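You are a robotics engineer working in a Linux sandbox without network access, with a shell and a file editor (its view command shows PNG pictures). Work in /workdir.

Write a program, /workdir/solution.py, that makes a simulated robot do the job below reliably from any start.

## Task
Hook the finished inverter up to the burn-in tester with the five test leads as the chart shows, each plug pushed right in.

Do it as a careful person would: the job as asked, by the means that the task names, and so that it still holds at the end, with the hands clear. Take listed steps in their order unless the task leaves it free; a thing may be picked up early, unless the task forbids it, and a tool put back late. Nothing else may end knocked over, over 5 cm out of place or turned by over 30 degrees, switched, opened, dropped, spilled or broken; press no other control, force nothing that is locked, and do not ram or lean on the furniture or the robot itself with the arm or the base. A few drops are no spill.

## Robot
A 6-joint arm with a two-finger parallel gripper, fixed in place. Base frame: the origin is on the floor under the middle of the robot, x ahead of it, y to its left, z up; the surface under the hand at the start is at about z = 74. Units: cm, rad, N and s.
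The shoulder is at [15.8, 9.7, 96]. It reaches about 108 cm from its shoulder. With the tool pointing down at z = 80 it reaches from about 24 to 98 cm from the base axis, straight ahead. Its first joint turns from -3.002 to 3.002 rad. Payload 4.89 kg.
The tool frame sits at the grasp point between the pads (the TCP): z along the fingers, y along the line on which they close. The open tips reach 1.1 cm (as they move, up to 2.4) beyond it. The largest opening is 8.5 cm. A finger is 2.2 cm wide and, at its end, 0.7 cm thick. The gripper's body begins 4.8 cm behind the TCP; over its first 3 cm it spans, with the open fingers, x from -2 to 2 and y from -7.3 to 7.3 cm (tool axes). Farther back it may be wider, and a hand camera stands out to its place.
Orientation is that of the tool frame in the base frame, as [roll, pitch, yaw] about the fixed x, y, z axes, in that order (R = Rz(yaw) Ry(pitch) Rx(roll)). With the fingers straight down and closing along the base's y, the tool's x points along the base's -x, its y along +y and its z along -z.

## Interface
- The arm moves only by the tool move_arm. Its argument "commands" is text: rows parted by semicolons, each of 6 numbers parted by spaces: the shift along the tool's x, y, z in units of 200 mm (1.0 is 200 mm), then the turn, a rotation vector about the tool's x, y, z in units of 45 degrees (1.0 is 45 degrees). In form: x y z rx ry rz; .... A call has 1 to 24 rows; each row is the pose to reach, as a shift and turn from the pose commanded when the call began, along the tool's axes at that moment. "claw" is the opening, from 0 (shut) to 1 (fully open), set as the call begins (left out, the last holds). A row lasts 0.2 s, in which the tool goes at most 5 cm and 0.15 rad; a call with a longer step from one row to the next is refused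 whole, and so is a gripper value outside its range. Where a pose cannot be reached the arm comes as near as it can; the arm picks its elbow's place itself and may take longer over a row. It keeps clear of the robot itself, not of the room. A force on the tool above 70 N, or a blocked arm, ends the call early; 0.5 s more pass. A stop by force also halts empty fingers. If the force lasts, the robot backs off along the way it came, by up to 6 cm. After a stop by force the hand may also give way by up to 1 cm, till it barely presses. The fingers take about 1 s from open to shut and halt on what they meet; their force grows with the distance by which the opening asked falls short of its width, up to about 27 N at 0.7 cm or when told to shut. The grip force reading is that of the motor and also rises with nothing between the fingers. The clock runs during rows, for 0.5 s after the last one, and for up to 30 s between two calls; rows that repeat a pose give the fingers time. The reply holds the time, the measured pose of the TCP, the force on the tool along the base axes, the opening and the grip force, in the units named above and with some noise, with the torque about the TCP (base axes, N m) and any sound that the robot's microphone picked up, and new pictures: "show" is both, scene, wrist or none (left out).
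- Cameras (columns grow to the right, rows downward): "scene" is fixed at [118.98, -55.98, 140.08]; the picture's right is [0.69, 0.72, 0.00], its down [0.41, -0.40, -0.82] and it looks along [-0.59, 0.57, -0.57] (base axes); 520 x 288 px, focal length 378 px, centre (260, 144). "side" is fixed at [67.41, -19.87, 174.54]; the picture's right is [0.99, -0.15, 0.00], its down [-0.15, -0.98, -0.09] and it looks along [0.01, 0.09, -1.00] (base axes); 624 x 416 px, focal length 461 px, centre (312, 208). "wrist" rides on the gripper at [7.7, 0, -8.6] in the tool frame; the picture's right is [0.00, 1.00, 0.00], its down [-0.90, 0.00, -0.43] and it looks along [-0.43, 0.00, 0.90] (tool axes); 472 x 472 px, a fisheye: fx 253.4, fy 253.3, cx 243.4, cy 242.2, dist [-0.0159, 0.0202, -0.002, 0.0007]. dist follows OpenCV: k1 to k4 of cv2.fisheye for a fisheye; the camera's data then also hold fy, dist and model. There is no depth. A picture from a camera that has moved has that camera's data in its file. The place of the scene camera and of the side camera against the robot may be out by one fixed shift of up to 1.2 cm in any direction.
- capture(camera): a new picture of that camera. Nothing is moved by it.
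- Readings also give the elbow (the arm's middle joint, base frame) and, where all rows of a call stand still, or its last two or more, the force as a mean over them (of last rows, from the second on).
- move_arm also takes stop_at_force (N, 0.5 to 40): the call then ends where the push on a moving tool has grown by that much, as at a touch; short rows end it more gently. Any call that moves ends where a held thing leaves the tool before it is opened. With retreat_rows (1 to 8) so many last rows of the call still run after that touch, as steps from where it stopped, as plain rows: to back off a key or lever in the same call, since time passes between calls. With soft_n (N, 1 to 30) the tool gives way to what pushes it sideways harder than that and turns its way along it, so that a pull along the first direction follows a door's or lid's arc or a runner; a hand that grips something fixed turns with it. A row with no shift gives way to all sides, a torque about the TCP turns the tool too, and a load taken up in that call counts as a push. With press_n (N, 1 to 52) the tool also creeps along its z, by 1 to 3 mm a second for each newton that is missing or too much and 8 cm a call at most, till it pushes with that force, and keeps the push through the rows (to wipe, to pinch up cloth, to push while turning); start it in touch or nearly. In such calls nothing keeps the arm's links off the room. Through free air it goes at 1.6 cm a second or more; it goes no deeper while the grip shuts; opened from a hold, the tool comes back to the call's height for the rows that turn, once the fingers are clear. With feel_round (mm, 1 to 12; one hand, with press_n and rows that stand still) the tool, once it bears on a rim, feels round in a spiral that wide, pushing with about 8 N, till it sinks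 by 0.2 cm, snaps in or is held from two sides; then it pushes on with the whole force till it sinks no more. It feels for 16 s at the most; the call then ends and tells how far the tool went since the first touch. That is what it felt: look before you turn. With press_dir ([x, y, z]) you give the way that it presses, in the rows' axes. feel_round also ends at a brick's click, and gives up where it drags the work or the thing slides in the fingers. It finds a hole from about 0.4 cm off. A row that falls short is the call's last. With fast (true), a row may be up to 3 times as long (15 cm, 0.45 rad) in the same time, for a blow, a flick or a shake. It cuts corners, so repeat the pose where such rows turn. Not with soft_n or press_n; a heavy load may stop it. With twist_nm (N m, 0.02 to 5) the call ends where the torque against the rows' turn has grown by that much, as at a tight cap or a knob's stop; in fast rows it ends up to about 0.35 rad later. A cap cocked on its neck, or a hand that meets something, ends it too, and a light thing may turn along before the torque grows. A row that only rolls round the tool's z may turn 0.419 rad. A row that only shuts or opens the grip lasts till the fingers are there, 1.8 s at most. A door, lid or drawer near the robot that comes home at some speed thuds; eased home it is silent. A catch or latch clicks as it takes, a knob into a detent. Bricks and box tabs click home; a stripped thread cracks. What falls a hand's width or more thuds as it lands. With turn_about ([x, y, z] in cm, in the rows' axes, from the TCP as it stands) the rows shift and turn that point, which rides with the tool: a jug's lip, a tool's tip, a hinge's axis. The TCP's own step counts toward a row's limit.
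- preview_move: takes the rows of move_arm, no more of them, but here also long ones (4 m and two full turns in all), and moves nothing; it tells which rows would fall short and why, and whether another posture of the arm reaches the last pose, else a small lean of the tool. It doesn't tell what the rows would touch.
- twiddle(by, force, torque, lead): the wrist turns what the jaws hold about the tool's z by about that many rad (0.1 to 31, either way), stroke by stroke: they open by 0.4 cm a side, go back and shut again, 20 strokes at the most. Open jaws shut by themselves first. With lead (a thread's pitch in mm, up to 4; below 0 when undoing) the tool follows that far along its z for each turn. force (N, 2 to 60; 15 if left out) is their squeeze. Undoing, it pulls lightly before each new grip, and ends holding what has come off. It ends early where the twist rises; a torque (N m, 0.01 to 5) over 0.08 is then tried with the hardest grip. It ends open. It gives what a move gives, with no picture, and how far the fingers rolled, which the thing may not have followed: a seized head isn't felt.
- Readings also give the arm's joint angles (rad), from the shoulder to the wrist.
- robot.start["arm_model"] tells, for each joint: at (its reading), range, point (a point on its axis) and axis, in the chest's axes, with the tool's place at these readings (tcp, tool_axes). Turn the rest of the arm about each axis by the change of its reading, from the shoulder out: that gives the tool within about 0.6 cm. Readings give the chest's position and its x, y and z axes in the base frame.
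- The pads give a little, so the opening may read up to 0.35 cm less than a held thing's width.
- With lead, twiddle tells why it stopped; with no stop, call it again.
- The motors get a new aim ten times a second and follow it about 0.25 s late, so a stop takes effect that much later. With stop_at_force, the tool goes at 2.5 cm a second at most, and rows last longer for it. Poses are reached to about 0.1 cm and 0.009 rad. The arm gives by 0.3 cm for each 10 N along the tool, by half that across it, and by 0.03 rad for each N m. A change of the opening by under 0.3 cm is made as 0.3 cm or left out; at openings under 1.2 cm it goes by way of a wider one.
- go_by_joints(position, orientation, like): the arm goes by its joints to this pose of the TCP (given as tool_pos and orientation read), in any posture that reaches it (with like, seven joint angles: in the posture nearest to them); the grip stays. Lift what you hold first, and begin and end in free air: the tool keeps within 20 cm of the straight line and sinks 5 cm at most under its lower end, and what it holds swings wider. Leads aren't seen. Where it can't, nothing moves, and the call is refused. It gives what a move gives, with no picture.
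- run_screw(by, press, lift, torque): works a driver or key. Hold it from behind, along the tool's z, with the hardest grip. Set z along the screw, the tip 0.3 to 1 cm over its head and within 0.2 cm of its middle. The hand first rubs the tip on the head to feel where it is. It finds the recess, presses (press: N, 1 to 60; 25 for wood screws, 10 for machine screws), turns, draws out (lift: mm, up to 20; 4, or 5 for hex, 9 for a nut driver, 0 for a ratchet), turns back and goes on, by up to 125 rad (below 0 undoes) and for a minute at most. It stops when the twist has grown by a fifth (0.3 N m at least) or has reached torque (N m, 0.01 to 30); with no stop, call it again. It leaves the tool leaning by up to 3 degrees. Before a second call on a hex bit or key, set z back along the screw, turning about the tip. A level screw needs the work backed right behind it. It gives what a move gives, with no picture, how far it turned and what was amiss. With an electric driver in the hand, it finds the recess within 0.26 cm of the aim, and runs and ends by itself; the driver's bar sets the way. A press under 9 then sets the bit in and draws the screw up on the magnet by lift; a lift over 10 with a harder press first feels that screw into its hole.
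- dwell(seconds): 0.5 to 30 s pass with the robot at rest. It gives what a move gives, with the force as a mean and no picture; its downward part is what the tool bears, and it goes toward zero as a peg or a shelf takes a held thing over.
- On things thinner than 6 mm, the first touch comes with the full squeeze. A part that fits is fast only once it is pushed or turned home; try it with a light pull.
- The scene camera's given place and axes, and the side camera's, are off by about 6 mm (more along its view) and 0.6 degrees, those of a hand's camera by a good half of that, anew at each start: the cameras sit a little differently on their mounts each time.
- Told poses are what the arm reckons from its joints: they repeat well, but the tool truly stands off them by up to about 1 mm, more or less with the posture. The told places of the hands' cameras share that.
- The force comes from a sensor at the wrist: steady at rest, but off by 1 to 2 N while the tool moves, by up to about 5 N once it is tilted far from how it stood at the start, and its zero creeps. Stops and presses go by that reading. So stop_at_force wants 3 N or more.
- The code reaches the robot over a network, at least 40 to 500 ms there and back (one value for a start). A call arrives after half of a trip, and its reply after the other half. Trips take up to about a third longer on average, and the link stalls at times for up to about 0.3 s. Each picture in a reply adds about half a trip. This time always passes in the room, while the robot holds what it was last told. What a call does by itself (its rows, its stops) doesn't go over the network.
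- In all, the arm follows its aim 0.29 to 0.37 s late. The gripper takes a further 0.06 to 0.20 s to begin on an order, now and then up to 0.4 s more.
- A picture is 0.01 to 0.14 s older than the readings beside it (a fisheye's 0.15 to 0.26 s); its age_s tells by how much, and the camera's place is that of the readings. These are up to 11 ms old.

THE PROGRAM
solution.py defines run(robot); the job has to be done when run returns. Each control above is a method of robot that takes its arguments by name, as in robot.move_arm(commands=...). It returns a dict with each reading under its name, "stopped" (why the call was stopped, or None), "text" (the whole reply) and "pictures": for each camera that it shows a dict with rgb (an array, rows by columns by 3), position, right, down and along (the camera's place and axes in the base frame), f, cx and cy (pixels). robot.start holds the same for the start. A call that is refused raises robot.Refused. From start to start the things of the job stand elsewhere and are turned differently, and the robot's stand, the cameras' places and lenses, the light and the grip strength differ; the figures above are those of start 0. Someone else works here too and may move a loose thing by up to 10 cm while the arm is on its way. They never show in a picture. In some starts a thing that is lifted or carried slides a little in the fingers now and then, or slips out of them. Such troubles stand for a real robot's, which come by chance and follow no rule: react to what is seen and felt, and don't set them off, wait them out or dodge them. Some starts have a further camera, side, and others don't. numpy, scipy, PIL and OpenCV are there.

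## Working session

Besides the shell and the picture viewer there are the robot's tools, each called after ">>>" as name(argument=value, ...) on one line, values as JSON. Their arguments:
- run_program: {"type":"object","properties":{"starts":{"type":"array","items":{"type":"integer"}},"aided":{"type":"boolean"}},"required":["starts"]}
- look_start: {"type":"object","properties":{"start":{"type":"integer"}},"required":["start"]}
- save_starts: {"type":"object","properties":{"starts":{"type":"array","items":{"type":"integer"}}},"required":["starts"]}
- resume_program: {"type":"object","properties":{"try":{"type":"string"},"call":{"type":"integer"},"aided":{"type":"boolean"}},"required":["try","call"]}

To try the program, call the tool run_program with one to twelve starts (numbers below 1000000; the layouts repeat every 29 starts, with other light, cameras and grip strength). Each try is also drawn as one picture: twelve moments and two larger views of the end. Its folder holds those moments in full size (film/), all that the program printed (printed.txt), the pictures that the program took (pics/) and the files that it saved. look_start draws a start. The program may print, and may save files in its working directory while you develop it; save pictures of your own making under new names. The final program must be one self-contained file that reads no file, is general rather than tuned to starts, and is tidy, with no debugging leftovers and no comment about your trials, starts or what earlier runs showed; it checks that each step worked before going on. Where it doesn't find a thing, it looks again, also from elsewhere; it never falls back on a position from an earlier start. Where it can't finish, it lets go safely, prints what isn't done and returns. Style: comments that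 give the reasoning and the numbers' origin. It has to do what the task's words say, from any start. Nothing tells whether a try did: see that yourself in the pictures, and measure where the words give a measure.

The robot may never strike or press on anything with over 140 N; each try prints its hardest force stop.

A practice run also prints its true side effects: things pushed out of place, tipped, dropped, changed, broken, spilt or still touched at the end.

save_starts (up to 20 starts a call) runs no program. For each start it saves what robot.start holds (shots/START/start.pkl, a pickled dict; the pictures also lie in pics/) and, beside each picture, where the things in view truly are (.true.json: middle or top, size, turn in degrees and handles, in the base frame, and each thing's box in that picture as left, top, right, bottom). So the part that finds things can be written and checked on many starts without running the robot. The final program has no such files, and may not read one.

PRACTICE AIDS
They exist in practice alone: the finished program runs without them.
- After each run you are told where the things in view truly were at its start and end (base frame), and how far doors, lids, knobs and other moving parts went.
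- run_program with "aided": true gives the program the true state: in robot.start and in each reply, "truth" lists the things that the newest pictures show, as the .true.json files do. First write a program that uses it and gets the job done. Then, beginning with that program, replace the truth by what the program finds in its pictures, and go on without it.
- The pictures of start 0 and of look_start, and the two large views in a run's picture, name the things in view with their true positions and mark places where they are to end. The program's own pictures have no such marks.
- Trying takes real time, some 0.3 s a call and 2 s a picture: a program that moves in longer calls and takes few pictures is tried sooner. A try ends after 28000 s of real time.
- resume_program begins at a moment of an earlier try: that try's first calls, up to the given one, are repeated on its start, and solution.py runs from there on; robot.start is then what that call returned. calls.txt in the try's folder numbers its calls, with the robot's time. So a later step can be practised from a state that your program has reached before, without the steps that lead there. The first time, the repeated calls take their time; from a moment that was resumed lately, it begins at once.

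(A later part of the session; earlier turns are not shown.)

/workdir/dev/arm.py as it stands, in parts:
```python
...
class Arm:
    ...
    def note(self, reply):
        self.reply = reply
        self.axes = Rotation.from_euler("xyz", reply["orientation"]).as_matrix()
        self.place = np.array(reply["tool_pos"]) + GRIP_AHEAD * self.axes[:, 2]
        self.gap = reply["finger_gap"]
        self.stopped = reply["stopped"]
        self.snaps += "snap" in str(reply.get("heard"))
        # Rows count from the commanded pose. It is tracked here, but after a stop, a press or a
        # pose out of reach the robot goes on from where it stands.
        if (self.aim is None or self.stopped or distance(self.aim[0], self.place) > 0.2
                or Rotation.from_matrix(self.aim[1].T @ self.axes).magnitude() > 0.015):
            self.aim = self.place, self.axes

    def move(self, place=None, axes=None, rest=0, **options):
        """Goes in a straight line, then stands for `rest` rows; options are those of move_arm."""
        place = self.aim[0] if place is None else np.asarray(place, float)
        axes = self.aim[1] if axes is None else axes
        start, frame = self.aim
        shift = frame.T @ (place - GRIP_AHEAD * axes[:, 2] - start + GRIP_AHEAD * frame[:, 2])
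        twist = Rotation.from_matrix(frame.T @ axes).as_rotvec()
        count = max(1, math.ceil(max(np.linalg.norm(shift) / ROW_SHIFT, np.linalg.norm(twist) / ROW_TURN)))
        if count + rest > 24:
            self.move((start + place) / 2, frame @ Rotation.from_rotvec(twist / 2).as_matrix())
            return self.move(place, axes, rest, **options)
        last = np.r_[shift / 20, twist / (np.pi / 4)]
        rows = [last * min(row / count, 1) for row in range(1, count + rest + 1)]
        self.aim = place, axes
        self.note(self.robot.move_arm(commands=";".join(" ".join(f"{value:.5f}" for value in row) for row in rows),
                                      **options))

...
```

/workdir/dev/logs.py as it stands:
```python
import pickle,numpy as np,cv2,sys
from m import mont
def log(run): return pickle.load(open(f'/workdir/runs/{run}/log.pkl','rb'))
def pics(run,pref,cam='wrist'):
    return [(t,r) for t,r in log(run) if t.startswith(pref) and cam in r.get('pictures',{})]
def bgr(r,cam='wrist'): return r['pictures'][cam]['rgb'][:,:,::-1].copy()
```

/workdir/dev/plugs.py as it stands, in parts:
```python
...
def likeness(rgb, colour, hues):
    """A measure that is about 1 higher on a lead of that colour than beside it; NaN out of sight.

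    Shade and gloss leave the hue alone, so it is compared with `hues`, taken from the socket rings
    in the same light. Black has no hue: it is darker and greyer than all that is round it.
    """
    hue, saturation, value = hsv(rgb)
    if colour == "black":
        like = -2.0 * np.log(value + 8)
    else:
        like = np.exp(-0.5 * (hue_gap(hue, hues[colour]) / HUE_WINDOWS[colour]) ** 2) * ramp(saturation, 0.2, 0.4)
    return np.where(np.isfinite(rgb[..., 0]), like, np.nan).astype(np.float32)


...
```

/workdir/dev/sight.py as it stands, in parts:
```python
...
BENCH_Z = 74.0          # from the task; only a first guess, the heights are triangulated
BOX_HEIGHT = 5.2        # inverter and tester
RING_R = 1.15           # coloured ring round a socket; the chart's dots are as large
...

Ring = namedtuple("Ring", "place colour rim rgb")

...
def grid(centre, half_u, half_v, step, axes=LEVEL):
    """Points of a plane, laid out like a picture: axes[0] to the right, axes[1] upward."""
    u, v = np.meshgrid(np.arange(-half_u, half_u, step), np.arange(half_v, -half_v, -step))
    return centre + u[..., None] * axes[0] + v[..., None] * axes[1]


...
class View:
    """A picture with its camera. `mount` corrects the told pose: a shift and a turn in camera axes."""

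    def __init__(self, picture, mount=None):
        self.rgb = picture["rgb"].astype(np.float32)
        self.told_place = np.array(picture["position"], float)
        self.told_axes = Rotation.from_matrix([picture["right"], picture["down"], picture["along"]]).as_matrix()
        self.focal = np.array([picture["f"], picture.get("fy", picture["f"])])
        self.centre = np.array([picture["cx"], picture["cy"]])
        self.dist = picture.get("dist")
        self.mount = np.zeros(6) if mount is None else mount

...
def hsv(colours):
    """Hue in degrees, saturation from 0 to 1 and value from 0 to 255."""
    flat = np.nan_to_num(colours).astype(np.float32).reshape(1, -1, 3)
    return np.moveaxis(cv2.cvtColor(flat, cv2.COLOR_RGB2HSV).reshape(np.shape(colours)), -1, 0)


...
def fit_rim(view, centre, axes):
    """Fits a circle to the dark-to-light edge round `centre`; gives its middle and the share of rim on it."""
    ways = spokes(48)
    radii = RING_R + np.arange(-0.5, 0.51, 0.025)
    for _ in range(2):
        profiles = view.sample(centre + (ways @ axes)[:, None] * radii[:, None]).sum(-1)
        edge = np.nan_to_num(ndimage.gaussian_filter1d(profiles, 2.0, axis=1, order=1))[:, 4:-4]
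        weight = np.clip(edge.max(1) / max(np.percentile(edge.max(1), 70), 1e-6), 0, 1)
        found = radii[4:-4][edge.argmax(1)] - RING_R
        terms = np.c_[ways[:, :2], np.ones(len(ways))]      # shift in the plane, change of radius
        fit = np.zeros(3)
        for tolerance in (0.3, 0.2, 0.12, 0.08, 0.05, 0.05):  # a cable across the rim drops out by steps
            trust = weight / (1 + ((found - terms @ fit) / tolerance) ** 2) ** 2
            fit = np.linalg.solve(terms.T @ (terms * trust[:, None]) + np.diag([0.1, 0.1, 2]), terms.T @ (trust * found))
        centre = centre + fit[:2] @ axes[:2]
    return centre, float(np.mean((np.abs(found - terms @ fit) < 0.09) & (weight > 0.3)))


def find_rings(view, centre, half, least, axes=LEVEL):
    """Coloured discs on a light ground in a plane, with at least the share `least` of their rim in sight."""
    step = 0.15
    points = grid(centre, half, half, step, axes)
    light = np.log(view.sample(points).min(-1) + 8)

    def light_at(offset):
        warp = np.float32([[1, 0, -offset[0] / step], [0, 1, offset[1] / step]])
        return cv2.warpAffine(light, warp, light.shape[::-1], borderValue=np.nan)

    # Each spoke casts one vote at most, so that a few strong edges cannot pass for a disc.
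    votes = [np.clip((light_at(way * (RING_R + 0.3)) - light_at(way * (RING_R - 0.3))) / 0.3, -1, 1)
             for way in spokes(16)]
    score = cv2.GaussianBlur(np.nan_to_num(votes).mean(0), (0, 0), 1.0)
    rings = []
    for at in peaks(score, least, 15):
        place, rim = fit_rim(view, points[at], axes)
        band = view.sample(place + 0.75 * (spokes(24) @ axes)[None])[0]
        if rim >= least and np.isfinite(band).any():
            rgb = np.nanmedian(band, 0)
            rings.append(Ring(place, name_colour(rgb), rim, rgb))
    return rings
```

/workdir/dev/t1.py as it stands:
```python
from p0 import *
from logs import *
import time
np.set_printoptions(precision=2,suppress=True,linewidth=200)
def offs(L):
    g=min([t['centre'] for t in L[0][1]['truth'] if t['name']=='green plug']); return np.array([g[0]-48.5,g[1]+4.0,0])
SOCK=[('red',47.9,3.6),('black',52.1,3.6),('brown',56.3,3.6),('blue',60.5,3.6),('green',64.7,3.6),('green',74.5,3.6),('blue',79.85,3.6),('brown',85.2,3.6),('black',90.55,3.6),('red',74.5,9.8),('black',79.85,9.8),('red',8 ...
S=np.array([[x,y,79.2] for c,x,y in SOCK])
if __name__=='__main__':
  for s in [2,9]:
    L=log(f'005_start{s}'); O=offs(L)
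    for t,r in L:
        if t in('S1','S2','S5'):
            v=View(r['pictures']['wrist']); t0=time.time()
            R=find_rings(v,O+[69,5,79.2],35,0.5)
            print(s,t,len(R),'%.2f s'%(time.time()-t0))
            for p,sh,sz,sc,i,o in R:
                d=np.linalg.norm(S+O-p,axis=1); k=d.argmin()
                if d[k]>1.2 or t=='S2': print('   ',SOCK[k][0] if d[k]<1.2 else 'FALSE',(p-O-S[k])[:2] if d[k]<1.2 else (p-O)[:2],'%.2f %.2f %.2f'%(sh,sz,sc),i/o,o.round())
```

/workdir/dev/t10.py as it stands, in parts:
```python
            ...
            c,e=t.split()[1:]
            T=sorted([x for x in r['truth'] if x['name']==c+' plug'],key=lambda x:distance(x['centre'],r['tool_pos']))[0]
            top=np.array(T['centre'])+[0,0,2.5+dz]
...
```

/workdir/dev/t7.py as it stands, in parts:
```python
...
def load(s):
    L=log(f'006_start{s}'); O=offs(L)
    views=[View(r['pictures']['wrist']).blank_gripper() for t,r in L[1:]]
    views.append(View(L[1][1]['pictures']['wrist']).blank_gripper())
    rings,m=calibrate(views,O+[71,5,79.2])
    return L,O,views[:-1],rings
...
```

View /workdir/view/a.png

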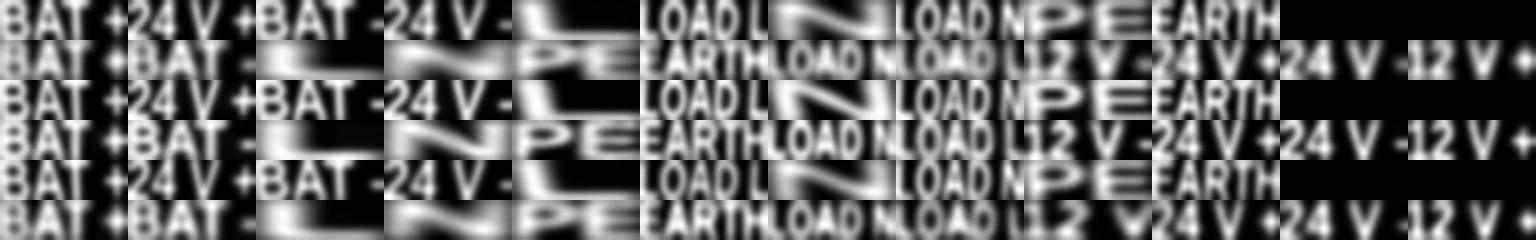

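```bash
cd /workdir/dev; cat > main.py <<'E'
"""Hooks the inverter up to the burn-in tester with the five test leads, as the chart shows.

The wrist camera surveys the bench and calibrates itself on the coloured socket rings. The names on
the chart are matched with the names printed at the sockets. Each plug is then drawn from its rack,
felt into its socket and pressed until it is heard to snap. Lengths are in cm, angles in degrees.
"""
import itertools
import math
from collections import namedtuple

import cv2
import numpy as np
from scipy import ndimage
from scipy.optimize import least_squares
from scipy.spatial.transform import Rotation

# Sizes of the equipment, measured in calibrated pictures.
BENCH_Z = 74.0          # from the task; a first guess only, the survey triangulates the height
BOX_HEIGHT = 5.2        # inverter and tester
RING_R = 1.15           # coloured ring round a socket; the chart's dots are as large
LABEL_OFFSET = 2.1      # a socket's name is printed this far in front of it
PLUG_R = 0.65
PLUG_BODY = 3.2
PLUG_PIN = 1.8
RACKED_TOP = 5.4        # top of a plug in its rack, over the bench
CHART_HEIGHT = 27.0

# The hand.
GRIP_AHEAD = 1.0        # the grip point, the middle of the shut pads, lies this far beyond the TCP
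FINGERTIP = 1.4         # and the shut tips this far beyond the grip point (2.4 beyond the TCP)
GRIP_DEPTH = 1.2        # grip point under a plug's top: the tips then stay 0.6 over rack or panel
CLAW = 0.35             # a 3 cm opening takes a plug and still passes between its neighbours
ROW_SHIFT, ROW_TURN = 4.5, 0.14     # cm and rad a row, a little under move_arm's limits

HUES = {"red": 0.0, "brown": 22.0, "green": 130.0, "blue": 222.0}
HUE_WINDOWS = {"red": 8.0, "brown": 5.0, "green": 20.0, "blue": 20.0}   # the racks' wood is 11 from brown
COLOURS = [*HUES, "black"]
UP = np.array([0.0, 0.0, 1.0])
LEVEL = np.eye(3)

Ring = namedtuple("Ring", "place colour rim rgb")
Grip = namedtuple("Grip", "axes tip cable")     # with the plug upright: tool axes, grip point to pin, cable heading


class Setback(Exception):
    """A step did not work; the message says what was seen or felt."""


# ---------------------------------------------------------------- geometry

def unit(vector):
    return np.asarray(vector, float) / np.linalg.norm(vector)


def distance(a, b):
    return float(np.linalg.norm(np.subtract(a, b)))


def heading(vector):
    return math.degrees(math.atan2(vector[1], vector[0]))


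def compass(degrees):
    return np.array([math.cos(math.radians(degrees)), math.sin(math.radians(degrees)), 0.0])


def wrap(degrees):
    return (degrees + 180) % 360 - 180


def turn(axis, degrees):
    return Rotation.from_rotvec(math.radians(degrees) * unit(axis)).as_matrix()


def spokes(count):
    return np.array([compass(360 * k / count) for k in range(count)])


def grid(centre, half_u, half_v, step, axes=LEVEL):
    """Points of a plane, laid out like a picture: axes[0] to the right, axes[1] upward."""
    u, v = np.meshgrid(np.arange(-half_u, half_u, step), np.arange(half_v, -half_v, -step))
    return centre + u[..., None] * axes[0] + v[..., None] * axes[1]


def peaks(score, least, size):
    rows, cols = np.nonzero((score >= least) & (score == ndimage.maximum_filter(score, size)))
    return sorted(zip(rows, cols), key=lambda at: -score[at])


def ramp(value, low, high):
    return np.clip((value - low) / (high - low), 0, 1)


def hand_axes(yaw, lean=0.0, toward=None):
    """Tool axes with the fingers down and the camera behind them, looking toward the heading `yaw`.

    The fingers lean by `lean` toward the heading `toward`, by default `yaw`.
    """
    hinge = np.cross(compass(yaw if toward is None else toward), UP)
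    return turn(hinge, lean) @ turn(UP, yaw) @ np.diag([-1.0, 1.0, -1.0])


# ---------------------------------------------------------------- pictures

class View:
    """A picture with its camera. `mount` corrects the told pose: a shift and a turn in camera axes."""

    def __init__(self, picture, mount):
        self.rgb = picture["rgb"].astype(np.float32)
        self.told_place = np.array(picture["position"], float)
        self.told_axes = Rotation.from_matrix([picture["right"], picture["down"], picture["along"]]).as_matrix()
        self.focal = np.array([picture["f"], picture.get("fy", picture["f"])])
        self.centre = np.array([picture["cx"], picture["cy"]])
        self.dist = picture.get("dist")
        self.mount = mount

    def without_gripper(self):
        """Blanks the wrist picture's dark corners and the wedge that the fingers fill (in rad off axis)."""
        rows, cols = np.indices(self.rgb.shape[:2])
        right, down = (cols - self.centre[0]) / self.focal[0], (rows - self.centre[1]) / self.focal[1]
        fingers = down > 0.055 + 0.5 * np.maximum(np.abs(right) - 0.22, 0)
        self.rgb[fingers | (np.hypot(right, down) > 1.1)] = np.nan
        return self

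    def pose(self, mount=None):
        mount = self.mount if mount is None else mount
        return (self.told_place + mount[:3] @ self.told_axes,
                Rotation.from_rotvec(mount[3:]).as_matrix() @ self.told_axes)

    def project(self, points, mount=None):
        place, axes = self.pose(mount)
        local = (points - place) @ axes.T
        off_axis = np.maximum(np.hypot(local[..., 0], local[..., 1]), 1e-9)
        if self.dist is None:
            radius = off_axis / np.maximum(local[..., 2], 1e-3)
        else:
            angle = np.minimum(np.arctan2(off_axis, local[..., 2]), 1.6)
            radius = angle * np.polyval([*self.dist[::-1], 1.0], angle ** 2)
        return local[..., :2] * (radius / off_axis)[..., None] * self.focal + self.centre

    def sample(self, points, image=None):
        """The colours (or `image`'s values) at a two-dimensional array of points; NaN out of sight."""
        pixels = self.project(points).astype(np.float32)
        return cv2.remap(self.rgb if image is None else image, pixels[..., 0], pixels[..., 1], cv2.INTER_LINEAR,
                         borderValue=(np.nan,) * 3)

    def shows(self, place, radius):
        return bool(np.isfinite(self.sample(place + radius * spokes(8)[None])).all())


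def hsv(rgb):
    """Hue in degrees, saturation from 0 to 1 and value from 0 to 255."""
    flat = np.nan_to_num(rgb).astype(np.float32).reshape(1, -1, 3)
    return np.moveaxis(cv2.cvtColor(flat, cv2.COLOR_RGB2HSV).reshape(np.shape(rgb)), -1, 0)


def name_colour(rgb):
    hue, saturation, _ = hsv(rgb)
    return "black" if saturation < 0.3 else min(HUES, key=lambda name: abs(wrap(hue - HUES[name])))


# ---------------------------------------------------------------- sockets

def fit_rim(view, centre, axes):
    """Fits a circle to the dark-to-light edge round `centre`; gives its middle and the share of rim on it."""
    ways = spokes(48)
    radii = RING_R + np.arange(-0.5, 0.51, 0.025)
    terms = np.c_[ways[:, :2], np.ones(len(ways))]      # shift in the plane, change of radius
    for _ in range(2):
        profiles = view.sample(centre + (ways @ axes)[:, None] * radii[:, None]).sum(-1)
        edge = np.nan_to_num(ndimage.gaussian_filter1d(profiles, 2.0, axis=1, order=1))[:, 4:-4]
        weight = np.clip(edge.max(1) / max(np.percentile(edge.max(1), 70), 1e-6), 0, 1)
        found = radii[4:-4][edge.argmax(1)] - RING_R
        fit = np.zeros(3)
        for tolerance in (0.3, 0.2, 0.12, 0.08, 0.05, 0.05):    # a cable across the rim drops out by steps
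            trusted = terms.T * weight / (1 + ((found - terms @ fit) / tolerance) ** 2) ** 2
            fit = np.linalg.solve(trusted @ terms + np.diag([0.1, 0.1, 2.0]), trusted @ found)
        centre = centre + fit[:2] @ axes[:2]
    return centre, float(np.mean((np.abs(found - terms @ fit) < 0.09) & (weight > 0.3)))


def find_rings(view, centre, half, least, axes=LEVEL):
    """Coloured discs on a light ground in a plane, with at least the share `least` of their rim in sight."""
    step = 0.15
    points = grid(centre, half, half, step, axes)
    light = np.log(view.sample(points).min(-1) + 8)

    def light_at(offset):
        warp = np.float32([[1, 0, -offset[0] / step], [0, 1, offset[1] / step]])
        return cv2.warpAffine(light, warp, light.shape[::-1], borderValue=np.nan)

    # Each spoke casts one vote at most, so that a few strong edges cannot pass for a disc.
    votes = [np.clip((light_at(way * (RING_R + 0.3)) - light_at(way * (RING_R - 0.3))) / 0.3, -1, 1)
             for way in spokes(16)]
    rings = []
    for at in peaks(cv2.GaussianBlur(np.nan_to_num(votes).mean(0), (0, 0), 1.0), least, 15):
        place, rim = fit_rim(view, points[at], axes)
        band = view.sample(place + 0.75 * (spokes(24) @ axes)[None])[0]
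        if rim >= least and np.isfinite(band).any():
            rgb = np.nanmedian(band, 0)
            rings.append(Ring(place, name_colour(rgb), rim, rgb))
    return rings


def follow_rings(views, centre):
    """For each ring that at least three views agree on, its sightings by the view's index.

    The chart's dots lie in another plane, so they land somewhere else in each view and drop out.
    """
    tracks = []
    for index, view in enumerate(views):
        for ring in find_rings(view, centre, 36, 0.85):
            near = [track for track in tracks if index not in track
                    and any(distance(ring.place, other.place) < 1.5 for other in track.values())]
            if near:
                near[0][index] = ring
            else:
                tracks.append({index: ring})
    return [track for track in tracks if len(track) >= 3]


def adjust(views, tracks):
    """Fits the rings' places and the camera's mount to all sightings; also gives the misfit in pixels."""
    seen = [[k for k, track in enumerate(tracks) if index in track] for index in range(len(views))]
    pixels = [view.project(np.reshape([tracks[k][index].place for k in seen[index]], (-1, 3)))
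              for index, view in enumerate(views)]
    first = np.array([next(iter(track.values())).place for track in tracks])

    def places(guess):
        return np.c_[guess[7:].reshape(-1, 2), np.full(len(tracks), guess[6])]

    def misses(guess):
        return np.concatenate([(view.project(places(guess)[ks], guess[:6]) - at).ravel()
                               for view, ks, at in zip(views, seen, pixels)])

    # Rims are good to 0.2 px; by the task's figures the mount is some 0.35 cm and 0.007 rad off.
    best = least_squares(lambda guess: np.r_[misses(guess) / 0.2, guess[:3] / 0.35, guess[3:6] / 0.007],
                         np.r_[views[0].mount, first[0, 2], first[:, :2].ravel()], loss="soft_l1", x_scale="jac").x
    return places(best), best[:6], np.percentile(np.abs(misses(best)), 90)


def calibrate(views, centre):
    """Finds the sockets and corrects the views' mount, whose told value is too rough for a 0.4 cm hole.

    The hand is turned differently in each view, so the rings agree only for the true mount.
    """
    for _ in range(2):      # the second round sees the rings through the corrected camera
        tracks = follow_rings(views, centre)
        if len(tracks) < 2 * len(COLOURS):
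            raise Setback(f"only {len(tracks)} sockets were seen")
        places, mount, misfit = adjust(views, tracks)
        centre = places.mean(0)
        for view in views:
            view.mount = mount
    # The first and last view show everything, so a box that was moved meanwhile is missing from one.
    if misfit > 1.0 or any(sum(index not in track for track in tracks) > 2 for index in (0, len(views) - 1)):
        raise Setback("the pictures of the sockets do not agree")
    colours = [np.median([ring.rgb for ring in track.values()], 0) for track in tracks]
    return [Ring(place, name_colour(rgb), 1.0, rgb) for place, rgb in zip(places, colours)]


class Box:
    """The inverter or the tester as a rigid pattern of rings, which someone may shift."""

    def __init__(self, name, rings):
        self.name = name
        self.places = np.array([ring.place for ring in rings])
        self.colours = [ring.colour for ring in rings]

    def laid_on(self, pairs):
        """The pattern, shifted and turned onto pairs of (its socket's index, ring seen)."""
        weights = np.array([ring.rim for _, ring in pairs]) ** 4
        old, new = self.places[[k for k, _ in pairs]], np.array([ring.place for _, ring in pairs])
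        old_middle, new_middle = weights @ old / weights.sum(), weights @ new / weights.sum()
        a, b = old - old_middle, new - new_middle
        angle = heading([weights @ np.sum(a * b, 1), weights @ np.cross(a, b)[:, 2]]) if len(pairs) > 1 else 0.0
        return (self.places - old_middle) @ turn(UP, angle).T + new_middle

    def follow(self, view):
        """Updates the box's place from a picture; gives the indices of the sockets that were seen."""
        rings = find_rings(view, self.places.mean(0), 24, 0.5)
        pairs = [(k, ring) for k, colour in enumerate(self.colours) for ring in rings if ring.colour == colour]

        def agreeing(places):
            return [(k, ring) for k, ring in pairs if distance(places[k], ring.place) < 0.5]

        best = agreeing(self.places)
        for (j, a), (k, b) in itertools.combinations(pairs, 2):
            if j != k and abs(distance(a.place, b.place) - distance(*self.places[[j, k]])) < 0.4:
                others = agreeing(self.laid_on([(j, a), (k, b)]))
                if len(others) > max(len(best), 2):     # any two rings fit somewhere; a move takes three
                    best = others
        if best:
            self.places = self.laid_on(best)
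        return [k for k, _ in best]


# ---------------------------------------------------------------- chart

def lettering(view, centre, half_u, half_v, axes):
    """The line of print in a patch, cut to its outline and scaled to one size for comparing.

    Blur makes a minus sign faint, so there is one version for each of two ink thresholds.
    """
    grey = view.sample(grid(centre, half_u, half_v, half_v / 30, axes)).mean(-1)
    if not np.isfinite(grey).all():
        return []
    ink = 1 - grey / (ndimage.grey_closing(grey, 30) + 1)       # closing over half the height leaves bare paper
    versions = []
    for share in (0.3, 0.45):
        blots, _ = ndimage.label(ink > max(share * np.percentile(ink, 99), 0.05))
        cut = np.r_[0, blots[0], blots[-1], blots[:, 0], blots[:, -1]]      # bits of rings or of other lines
        rows, cols = np.nonzero(~np.isin(blots, cut))
        if len(rows) > 40:
            line = ink[rows.min():rows.max() + 1, cols.min():cols.max() + 1]
            line = cv2.GaussianBlur(cv2.resize(line, (64, 20), interpolation=cv2.INTER_AREA), (0, 0), 1.5)
            versions.append(unit((line - line.mean()).ravel()))
    return versions


def read_chart(view, centre, axes):
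    """For each lead's colour, the print at the left (inverter) and right (tester) end of its bar."""
    entries = {}
    for a, b in itertools.permutations(find_rings(view, centre, 22, 0.6, axes), 2):
        span = (b.place - a.place) @ axes[0]
        if a.colour != b.colour or span < 6:
            continue
        paper = view.sample(a.place + 1.5 * (spokes(8) @ axes)[None]).min(-1).max()
        if not (view.sample(np.linspace(a.place, b.place, 20)[None]).min(-1) < 0.7 * paper).all():
            continue
        along = unit(b.place - a.place)
        frame = np.array([along, np.cross(axes[2], along), axes[2]])
        # The names begin just past the dots and are up to two thirds as long as the bar.
        entries[a.colour] = [lettering(view, dot.place + way * 0.48 * span * along, 0.38 * span, 0.12 * span, frame)
                             for dot, way in ((a, -1), (b, 1))]
    return entries


def named_socket(name, labels):
    """The key of the label that reads like `name`, or None if none clearly does.

    Equal print correlates by 0.85 and more, "24 V" with "12 V" by about 0.75.
    """
    scores = {key: max((a @ b for a in name for b in label), default=0.0) for key, label in labels.items()}
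    second, best = ([0.0, 0.0] + sorted(scores.values()))[-2:]
    return max(scores, key=scores.get) if best > max(0.82, second + 0.08) else None


# ---------------------------------------------------------------- plugs

def likeness(rgb, colour, hues):
    """A measure that is about 1 higher on a lead of that colour than beside it; NaN out of sight.

    Shade and gloss leave the hue alone, so it is compared with `hues`, taken from the socket rings
    in the same light. Black has no hue; it is just darker than all that is round it.
    """
    hue, saturation, value = hsv(rgb)
    if colour == "black":
        like = -2.0 * np.log(value + 8)
    else:
        like = np.exp(-0.5 * (wrap(hue - hues[colour]) / HUE_WINDOWS[colour]) ** 2) * ramp(saturation, 0.2, 0.4)
    return np.where(np.isfinite(rgb[..., 0]), like, np.nan).astype(np.float32)


def upright_score(view, tops, like):
    """How clearly a plug stands under each of a grid of tops, up to 1, by a picture of its likeness.

    It has to stand out on both flanks and all round the far side of its top, which neither a
    ring nor a strip of shadow does.
    """
    side = np.cross(tops - view.pose()[0], UP)
    side /= np.linalg.norm(side, axis=-1, keepdims=True) + 1e-9
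    beyond = np.cross(UP, side)

    def contrast(depth, way):
        inside, outside = (view.sample(tops - depth * UP + reach * way, like) for reach in (0.3, 1.0))
        return np.tanh(1.5 * (inside - outside))

    flanks = [np.mean([contrast(depth, way) for depth in (0.2, 1.0, 1.8)], 0) for way in (side, -side)]
    rim = [contrast(0.0, way) for way in (beyond, 0.71 * (beyond + side), 0.71 * (beyond - side))]
    return np.min(flanks + rim, 0)


def spot_plugs(views, tops, colour, hues, least):
    """Those of a grid of tops under which the views agree on an upright plug, the clearest first."""
    scores = [upright_score(view, tops, likeness(view.rgb, colour, hues)) for view in views]
    score = np.nansum(scores, 0) / np.maximum(np.isfinite(scores).sum(0), min(len(views), 2))
    return [tops[at] for at in peaks(ndimage.gaussian_filter(score, 0.7), least, 9)]


def outline_strength(view, tops):
    """How well an upright plug's outline lies on the picture's edges, for each of a list of tops."""
    side = unit(np.cross(tops.mean(0) - view.pose()[0], UP))
    outline = [(0.0, way) for way in spokes(20)] + list(itertools.product(np.arange(0.3, 2.5, 0.3), (side, -side)))
    inside, outside = (view.sample(tops[:, None] + [way * (PLUG_R + gap) - depth * UP for depth, way in outline])
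                       for gap in (-0.09, 0.09))
    # The root keeps a few strong edges from outweighing many faint ones.
    return np.sqrt(np.linalg.norm(inside - outside, axis=-1)).mean(1)


def fit_plug(views, top):
    """Refines the top of an upright plug to about 0.2 cm, coarse to fine."""
    views = [view for view in views if view.shows(top, 1.6)]
    for reach in (0.9, 0.15) if views else ():
        tops = grid(top, reach, reach, reach / 9).reshape(-1, 3)
        top = tops[np.nansum([outline_strength(view, tops) for view in views], 0).argmax()]
    return top


class Plug:
    """One end of a lead: where it stands in its rack and which socket the chart gives it."""

    def __init__(self, colour, rack, other_rack, box, index):
        self.colour, self.rack, self.box, self.index = colour, rack, box, index
        self.cable = heading(other_rack - rack)     # the lead runs straight from rack to rack
        self.home = False
        self.name = f"{colour} lead's plug for the {box.name}"

    @property
    def socket(self):
        return self.box.places[self.index]


# ---------------------------------------------------------------- arm

class Arm:
    """Moves the grip point to poses in the base frame and keeps the latest readings."""

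    def __init__(self, robot):
        self.robot = robot
        self.aim = None
        self.snaps = 0
        self.note(robot.start)
        self.camera = self.axes.T @ (np.array(robot.start["pictures"]["wrist"]["position"]) - self.place)

    def note(self, reply):
        self.reply = reply
        self.axes = Rotation.from_euler("xyz", reply["orientation"]).as_matrix()
        self.place = np.array(reply["tool_pos"]) + GRIP_AHEAD * self.axes[:, 2]
        self.gap = reply["finger_gap"]
        self.stopped = reply["stopped"]
        self.snaps += "snap" in str(reply.get("heard"))
        # Rows count from the commanded pose. It is tracked here, but after a stop, a press or a
        # pose out of reach the robot goes on from where it stands.
        if (self.aim is None or self.stopped or distance(self.aim[0], self.place) > 0.2
                or Rotation.from_matrix(self.aim[1].T @ self.axes).magnitude() > 0.015):
            self.aim = self.place, self.axes

    def move(self, place=None, axes=None, rest=0, **options):
        """Goes in a straight line, then stands for `rest` rows; the options are those of move_arm."""
        start, frame = self.aim
        place = start if place is None else np.asarray(place, float)
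        axes = frame if axes is None else axes
        shift = frame.T @ (place - start - GRIP_AHEAD * (axes[:, 2] - frame[:, 2]))
        twist = Rotation.from_matrix(frame.T @ axes).as_rotvec()
        count = max(1, math.ceil(max(np.linalg.norm(shift) / ROW_SHIFT, np.linalg.norm(twist) / ROW_TURN)))
        if count + rest > 24:
            self.move((start + place) / 2, frame @ Rotation.from_rotvec(twist / 2).as_matrix())
            if not self.stopped:
                self.move(place, axes, rest, **options)
            return
        last = np.r_[shift / 20, twist / (np.pi / 4)]
        rows = [last * min(row / count, 1) for row in range(1, count + rest + 1)]
        self.aim = place, axes
        self.note(self.robot.move_arm(commands=";".join(" ".join(f"{value:.5f}" for value in row) for row in rows),
                                      **options))

    def travel(self, place=None, axes=None, **options):
        """A move through free air, which nothing should stop."""
        self.move(place, axes, **options)
        if self.stopped:
            raise Setback(f"the arm was stopped on its way: {self.stopped}")

    def rise_to(self, z, **options):
        self.travel([*self.aim[0][:2], max(z, self.aim[0][2])], **options)

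    def press_down(self, newtons, rows, **options):
        self.move(rest=rows, press_n=newtons, press_dir=[float(part) for part in self.aim[1].T @ -UP], **options)

    def holds_plug(self):
        return abs(self.gap - 2 * PLUG_R) < 0.35    # the give of the pads


# ---------------------------------------------------------------- the job

class HookUp:
    def __init__(self, robot):
        self.robot = robot
        self.arm = Arm(robot)
        self.mount = np.zeros(6)
        self.centre = np.array([65.0, 0.0, BENCH_Z + BOX_HEIGHT])   # middle of the arm's reach, till sockets are seen
        self.along = self.back = None       # along the row of sockets, away from the robot; toward the chart
        self.hues = {}
        self.boxes = []
        self.leads = {}                     # colour: (plug for the inverter, plug for the tester)

    @property
    def panel_z(self):
        return self.centre[2]

    @property
    def over_chart(self):
        return self.panel_z - BOX_HEIGHT + CHART_HEIGHT + 5

    def look(self, place=None, axes=None, **options):
        """A wrist view from that pose; the extra row lets the arm settle, as the picture lags."""
        self.arm.travel(place, axes, rest=1, show="wrist", **options)
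        return View(self.arm.reply["pictures"]["wrist"], self.mount).without_gripper()

    def look_at(self, target, yaw, span, lean=None, toward=None):
        """A view from `span` away with the target well clear of the fingers.

        Unless told otherwise the hand leans away from the robot for far targets and toward it
        for near ones, which keeps all of them in reach.
        """
        if lean is None:
            lean, toward = np.clip(np.hypot(*target[:2]) - 65, -15, 25), heading(target)
        axes = hand_axes(yaw, lean, toward)
        return self.look(target - span * axes[:, 2] - axes @ self.arm.camera, axes)

    def bench_heading(self, degrees):
        """A heading counted from the row of sockets: 90 is toward the chart."""
        return heading(compass(degrees)[:2] @ [self.along, self.back])

    # ------------------------------------------------------------ survey

    def find_sockets(self):
        """Finds the middle of the sockets, the way their row runs and which side is the front."""
        aims = []
        for camera in ("scene", "side"):
            if camera in self.robot.start["pictures"]:
                picture = self.robot.capture(camera=camera)["pictures"][camera]
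                rings = find_rings(View(picture, np.zeros(6)), self.centre, 50, 0.7)
                if len(rings) >= 5:
                    aims.append(np.mean([ring.place for ring in rings], 0))
                    break
        aims += [np.r_[65 * compass(way)[:2], self.panel_z] for way in (0, 30, -30)]
        self.arm.rise_to(self.over_chart, claw=CLAW)
        for aim in aims:
            for _ in range(2):      # a glimpse of some sockets tells where to look next
                view = self.look_at(aim, -90, 38, lean=0)
                places = np.array([ring.place for ring in find_rings(view, aim, 45, 0.85)])
                if len(places) >= 2 * len(COLOURS):
                    return self.take_bearings(view, places)
                if len(places) < 3:
                    break
                aim = places.mean(0)
        raise Setback("the sockets were not found")

    def take_bearings(self, view, places):
        def in_line(pair):
            return np.sum(np.abs(np.cross(places - pair[0], unit(pair[1] - pair[0]))[:, 2]) < 0.6), distance(*pair)

        def print_on(side):
            return np.nanmedian([view.sample(grid(place + LABEL_OFFSET * side, 0.6, 0.6, 0.1)).mean(-1).std()
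                                 for place in places])

        a, b = max(itertools.combinations(places, 2), key=in_line)
        self.centre = places.mean(0)
        self.along = unit(b - a) * math.copysign(1, (b - a) @ self.centre)
        self.back = min((way * np.cross(UP, self.along) for way in (1, -1)), key=print_on)

    def survey(self, shift):
        """Looks the bench over and works out which plug goes where; `shift` varies the viewpoints."""
        self.find_sockets()
        frame = np.array([self.along, self.back, UP])
        origin = self.centre + shift @ frame

        def view_of(u, v, yaw, span):
            return self.look_at(origin + [u, v, 0] @ frame, self.bench_heading(yaw), span)

        # The chart leans back by some 35 degrees behind the boxes; reading it forgives 7 cm of error.
        chart = origin + [0, 19, 8] @ frame
        text_axes = np.array([np.cross(self.back, UP), self.back, UP])
        views = [self.look_at(origin, self.bench_heading(-90), 38, lean=0)]
        chart_view = self.look_at(chart, self.bench_heading(-90), 28, lean=35, toward=heading(self.back))
        # Each box's print and each rack from close by and from two sides, then all from behind.
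        views += [view_of(11, -3, -90, 22), view_of(-16, -6, -75, 23), view_of(-17, -9, 0, 24),
                  view_of(14, -10, 0, 25), view_of(16, -9, 60, 26)]
        self.arm.rise_to(self.over_chart)
        views.append(self.look_at(origin - 4 * self.back, self.bench_heading(90), 38, lean=0))

        rings = calibrate(views, self.centre)
        self.mount = chart_view.mount = views[0].mount
        self.centre = np.mean([ring.place for ring in rings], 0)
        self.hues = {colour: hsv(np.median([ring.rgb for ring in rings if ring.colour == colour] or [UP], 0))[0]
                     for colour in HUES}
        entries = read_chart(chart_view, chart, text_axes @ turn(text_axes[0], 55).T)
        wiring = {}
        for colour, names in entries.items():
            labels = {k: [line for view in views
                          for line in lettering(view, ring.place - LABEL_OFFSET * self.back, 2.1, 0.85, text_axes)]
                      for k, ring in enumerate(rings) if ring.colour == colour}
            ends = [named_socket(name, labels) for name in names]
            if None not in ends and ends[0] != ends[1]:
                wiring[colour] = ends
        if not wiring:
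            raise Setback("the chart could not be read")
        self.pair_up(rings, wiring, self.find_racked_plugs(views, frame))

    def find_racked_plugs(self, views, frame):
        """For each colour the tops of its two plugs, one on either side in front of the boxes."""
        racked, taken = {}, []
        for colour in COLOURS:      # black comes last, as the shaded side of any plug is dark too
            ends = []
            for side in (-1, 1):
                tops = grid(self.centre + [18 * side, -17, RACKED_TOP - BOX_HEIGHT] @ frame, 16, 12, 0.25, frame)
                spots = spot_plugs(views, tops, colour, self.hues, 0.5 if colour == "black" else 0.2)
                ends += [fit_plug(views, top) for top in spots if all(distance(top, other) > 1.5 for other in taken)][:1]
            taken += ends
            if len(ends) == 2:
                racked[colour] = ends
        return racked

    def pair_up(self, rings, wiring, racked):
        """Sorts the sockets into the two boxes and gives each plug the socket on its own side."""
        def box_of(ring):
            return min((distance(ring.place, rings[ends[side]].place), side)
                       for ends in wiring.values() for side in (0, 1))[1]

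        members = [[k for k, ring in enumerate(rings) if box_of(ring) == side] for side in (0, 1)]
        self.boxes = [Box(name, [rings[k] for k in ks]) for name, ks in zip(("inverter", "tester"), members)]
        self.leads = {}
        for colour in wiring.keys() & racked.keys():
            tops = sorted(racked[colour], key=lambda top: distance(top, self.boxes[0].places.mean(0)))
            self.leads[colour] = [Plug(colour, tops[side], tops[1 - side], self.boxes[side],
                                       members[side].index(wiring[colour][side])) for side in (0, 1)]

    # ------------------------------------------------------------ one plug

    @property
    def carry_z(self):
        """Height of the grip point at which a held pin clears the plugs that are in by over 1 cm."""
        return self.panel_z + PLUG_BODY + 1.3 + PLUG_PIN + PLUG_BODY - GRIP_DEPTH

    def draw_from_rack(self, plug):
        """Grips the plug with a finger on either side of its cable and lifts it out."""
        yaw = min((plug.cable, wrap(plug.cable + 180)), key=lambda way: abs(wrap(way - heading(plug.rack))))
        # Pointing straight down the arm reaches 98 cm at most, so farther out the hand leans outward.
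        axes = hand_axes(yaw, 20 if np.hypot(*plug.rack[:2]) > 80 else 0)
        self.arm.rise_to(self.carry_z)
        view = self.look([*(plug.rack + 2 * compass(yaw))[:2], self.carry_z], axes, claw=CLAW)
        if not spot_plugs([view], grid(plug.rack, 1.5, 1.5, 0.25), plug.colour, self.hues, 0.12):
            raise Setback("it is not in its rack")
        top = fit_plug([view], plug.rack)
        if distance(top, plug.rack) < 0.5:      # it has not moved, and two sightings are better than one
            top = (top + plug.rack) / 2
        self.arm.travel(top + 3.0 * UP)
        self.arm.move(top - GRIP_DEPTH * UP, stop_at_force=6)
        if self.arm.stopped:
            raise Setback("the fingers met something on their way down to it")
        self.arm.move(claw=0)
        if not self.arm.holds_plug():
            raise Setback(f"the fingers shut to {self.arm.gap} cm, not on the plug")
        # Once the pin is out, going toward the other end keeps the lead slack.
        self.arm.travel(top + 2.3 * UP)
        self.arm.travel([*(top + 3 * compass(plug.cable))[:2], self.carry_z])
        return Grip(axes, (GRIP_DEPTH - PLUG_BODY - PLUG_PIN) * UP, plug.cable)

    def cable_heading(self, plug):
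        """The way the cable should leave the socket: to the front, where it covers no other socket.

        It slants toward the lead's other end, and by more where it must pass a socket in front.
        """
        partner = next(end for end in self.leads[plug.colour] if end is not plug)
        ahead = (plug.socket - plug.box.places) @ self.back
        slant = 55 if ahead.max() > 4 else 22
        return self.bench_heading(-90 + math.copysign(slant, (partner.socket - plug.socket) @ self.along))

    def hover(self, plug, grip):
        """Brings the pin over its socket, wherever the box stands by now; gives the turned grip."""
        for _ in range(4):
            swing = turn(UP, wrap(self.cable_heading(plug) - grip.cable))
            axes, tip = swing @ grip.axes, swing @ grip.tip
            expected = plug.socket
            view = self.look([*(expected - tip)[:2], self.carry_z], axes)
            if not self.arm.holds_plug():
                raise Setback("it slipped out of the fingers")
            seen = plug.box.follow(view)
            if (plug.index in seen or len(seen) >= 3) and distance(plug.socket, expected) < 1.0:
                return Grip(axes, tip, self.cable_heading(plug))
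            if len(seen) < 3:       # from higher up the whole box shows
                plug.box.follow(self.look(self.arm.aim[0] + 6 * UP))
        raise Setback("its socket was not found")

    def push_in(self, plug, grip):
        """Feels the pin into the socket and presses until the plug snaps home."""
        for spiral in (4, 8, 12):
            grip = self.hover(plug, grip)
            mouth = plug.socket - grip.tip      # the grip point when the pin is level with the panel
            snaps = self.arm.snaps
            self.arm.travel(mouth + 0.9 * UP)
            self.arm.move(mouth - 0.8 * UP, stop_at_force=4)
            self.arm.press_down(30, 9, feel_round=spiral)
            if mouth[2] - self.arm.place[2] > 0.8:
                if self.arm.snaps == snaps:
                    self.arm.press_down(40, 9)
                self.arm.move(claw=CLAW)
                self.arm.rise_to(self.carry_z)
                plug.home = self.arm.snaps > snaps
                return
            self.arm.rise_to(self.carry_z)
        raise Setback("the pin did not find the hole")

    def press_on_top(self, plug):
        """Pushes a plug that stands proud right in with the shut fingertips, where it cannot slide."""
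        axes = self.arm.aim[1]
        top = plug.socket + PLUG_BODY * UP - FINGERTIP * axes[:, 2]
        snaps = self.arm.snaps
        self.arm.travel([*top[:2], self.carry_z], claw=0, rest=4)
        self.arm.move(top - 0.5 * UP, stop_at_force=4)
        self.arm.press_down(48, 12)
        plug.home = self.arm.snaps > snaps
        self.arm.rise_to(self.carry_z)

    def connect(self, plug):
        for _ in range(3):
            try:
                self.push_in(plug, self.draw_from_rack(plug))
                if not plug.home:
                    self.press_on_top(plug)
                return
            except Setback as setback:
                print(f"The {plug.name}: {setback}.")
                self.arm.move(claw=CLAW)

    # ------------------------------------------------------------ all of it

    def work(self):
        for shift in ([0, 0, 0], [2, -2, 2], [-2, 1, -2], [0, -3, 0]):
            try:
                self.survey(np.array(shift))
            except Setback as setback:
                print(f"Survey: {setback}.")
            if len(self.leads) == len(COLOURS):
                break
        # The lead nearest the boxes goes first, so that none is drawn across a racked one.
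        for a, b in sorted(self.leads.values(), key=lambda ends: -ends[0].rack @ self.back):
            # While one end goes in, the other is still racked: take the order with more slack.
            for plug in (a, b) if distance(a.socket, b.rack) < distance(b.socket, a.rack) else (b, a):
                self.connect(plug)

    def report(self):
        undone = [f"{colour} lead" for colour in COLOURS if colour not in self.leads]
        undone += [plug.name for ends in self.leads.values() for plug in ends if not plug.home]
        print("Not done: " + ", ".join(undone) + "." if undone else "All five leads are plugged in.")


def run(robot):
    job = HookUp(robot)
    job.work()
    job.look_at(job.centre - 4 * job.back, -60, 30, lean=0)
    job.report()
E
cat > spy.py <<'E'

_run = run
def run(robot):
    import pickle, inspect
    log = [('start', {}, robot.start)]
    class Spy:
        start = robot.start
        Refused = robot.Refused
        def __getattr__(self, name):
            def call(**kw):
                reply = getattr(robot, name)(**kw)
                fr = inspect.stack()[1:8]
                plug = next((f.frame.f_locals['plug'] for f in fr if 'plug' in f.frame.f_locals), None)
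                tag = '<'.join(f.function for f in fr if f.function not in ('move', 'travel', 'run', 'work', '_run', '<module>'))
                log.append(((plug.colour + ' ' + plug.box.name[0].upper() + ' ' if plug else '') + tag, kw, reply))
                return reply
            return call
    try:
        _run(Spy())
    finally:
        pickle.dump(log, open('log.pkl', 'wb'))
E
cat > fake.py <<'E'
# offline smoke test: replays pictures of nearest logged pose
import pickle,sys,numpy as np
from main import *
from t1 import offs
def job_from(s):
    L=pickle.load(open(f'/workdir/runs/006_start{s}/log.pkl','rb'))
    class R:
        start=L[0][1]
        def capture(self,camera): return L[0][1]
    j=HookUp(R())
    seq=iter([1,1,2,3,4,5,6,7,1])
    j.look=lambda *a,**k: View(L[next(seq)][1]['pictures']['wrist'],j.mount).without_gripper()
    j.arm.rise_to=lambda *a,**k: None
    return j,offs(L)
np.set_printoptions(precision=2,suppress=True,linewidth=200)
import time
for s in [1,7,27,36]:
    j,O=job_from(s); t0=time.time(); j.survey(np.zeros(3))
    print(s,'%.1f'%(time.time()-t0),j.along,j.back,[len(b.places) for b in j.boxes],len(j.leads))
    if s==36:
        for c,ends in j.leads.items(): print(c,*[(p.rack-O,p.socket-O,round(j.cable_heading(p))) for p in ends])
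E
python3 fake.py
```

```text
1 2.6 [1.   0.01 0.  ] [-0.01  1.    0.  ] [5, 7] 5
7 2.6 [ 1.  0. -0.] [-0.  1.  0.] [5, 7] 5
27 2.5 [ 1. -0. -0.] [ 0.  1. -0.] [5, 7] 5
36 2.6 [ 1. -0.  0.] [ 0.  1. -0.] [5, 7] 5
black (array([ 45.76, -12.05,  79.17]), array([51.97,  3.67, 78.97]), -68) (array([ 91.94, -12.18,  79.17]), array([79.89,  9.77, 78.97]), -145)
brown (array([48.29, -9.41, 79.17]), array([56.21,  3.65, 78.97]), -68) (array([89.22, -9.39, 79.17]), array([85.28,  3.51, 78.97]), -112)
red (array([ 48.33, -14.83,  79.17]), array([47.72,  3.69, 78.97]), -68) (array([ 89.43, -14.99,  79.17]), array([74.56,  9.8 , 78.97]), -145)
green (array([48.34, -3.98, 79.17]), array([64.66,  3.61, 78.97]), -68) (array([89.53, -4.14, 79.17]), array([74.52,  3.57, 78.97]), -112)
blue (array([45.71, -6.68, 79.17]), array([60.44,  3.64, 78.97]), -68) (array([92.13, -6.87, 79.17]), array([79.84,  3.54, 78.97]), -112)
```

```bash
cd /workdir/dev; cat main.py spy.py > ../solution.py
```

```text
(no output)
```

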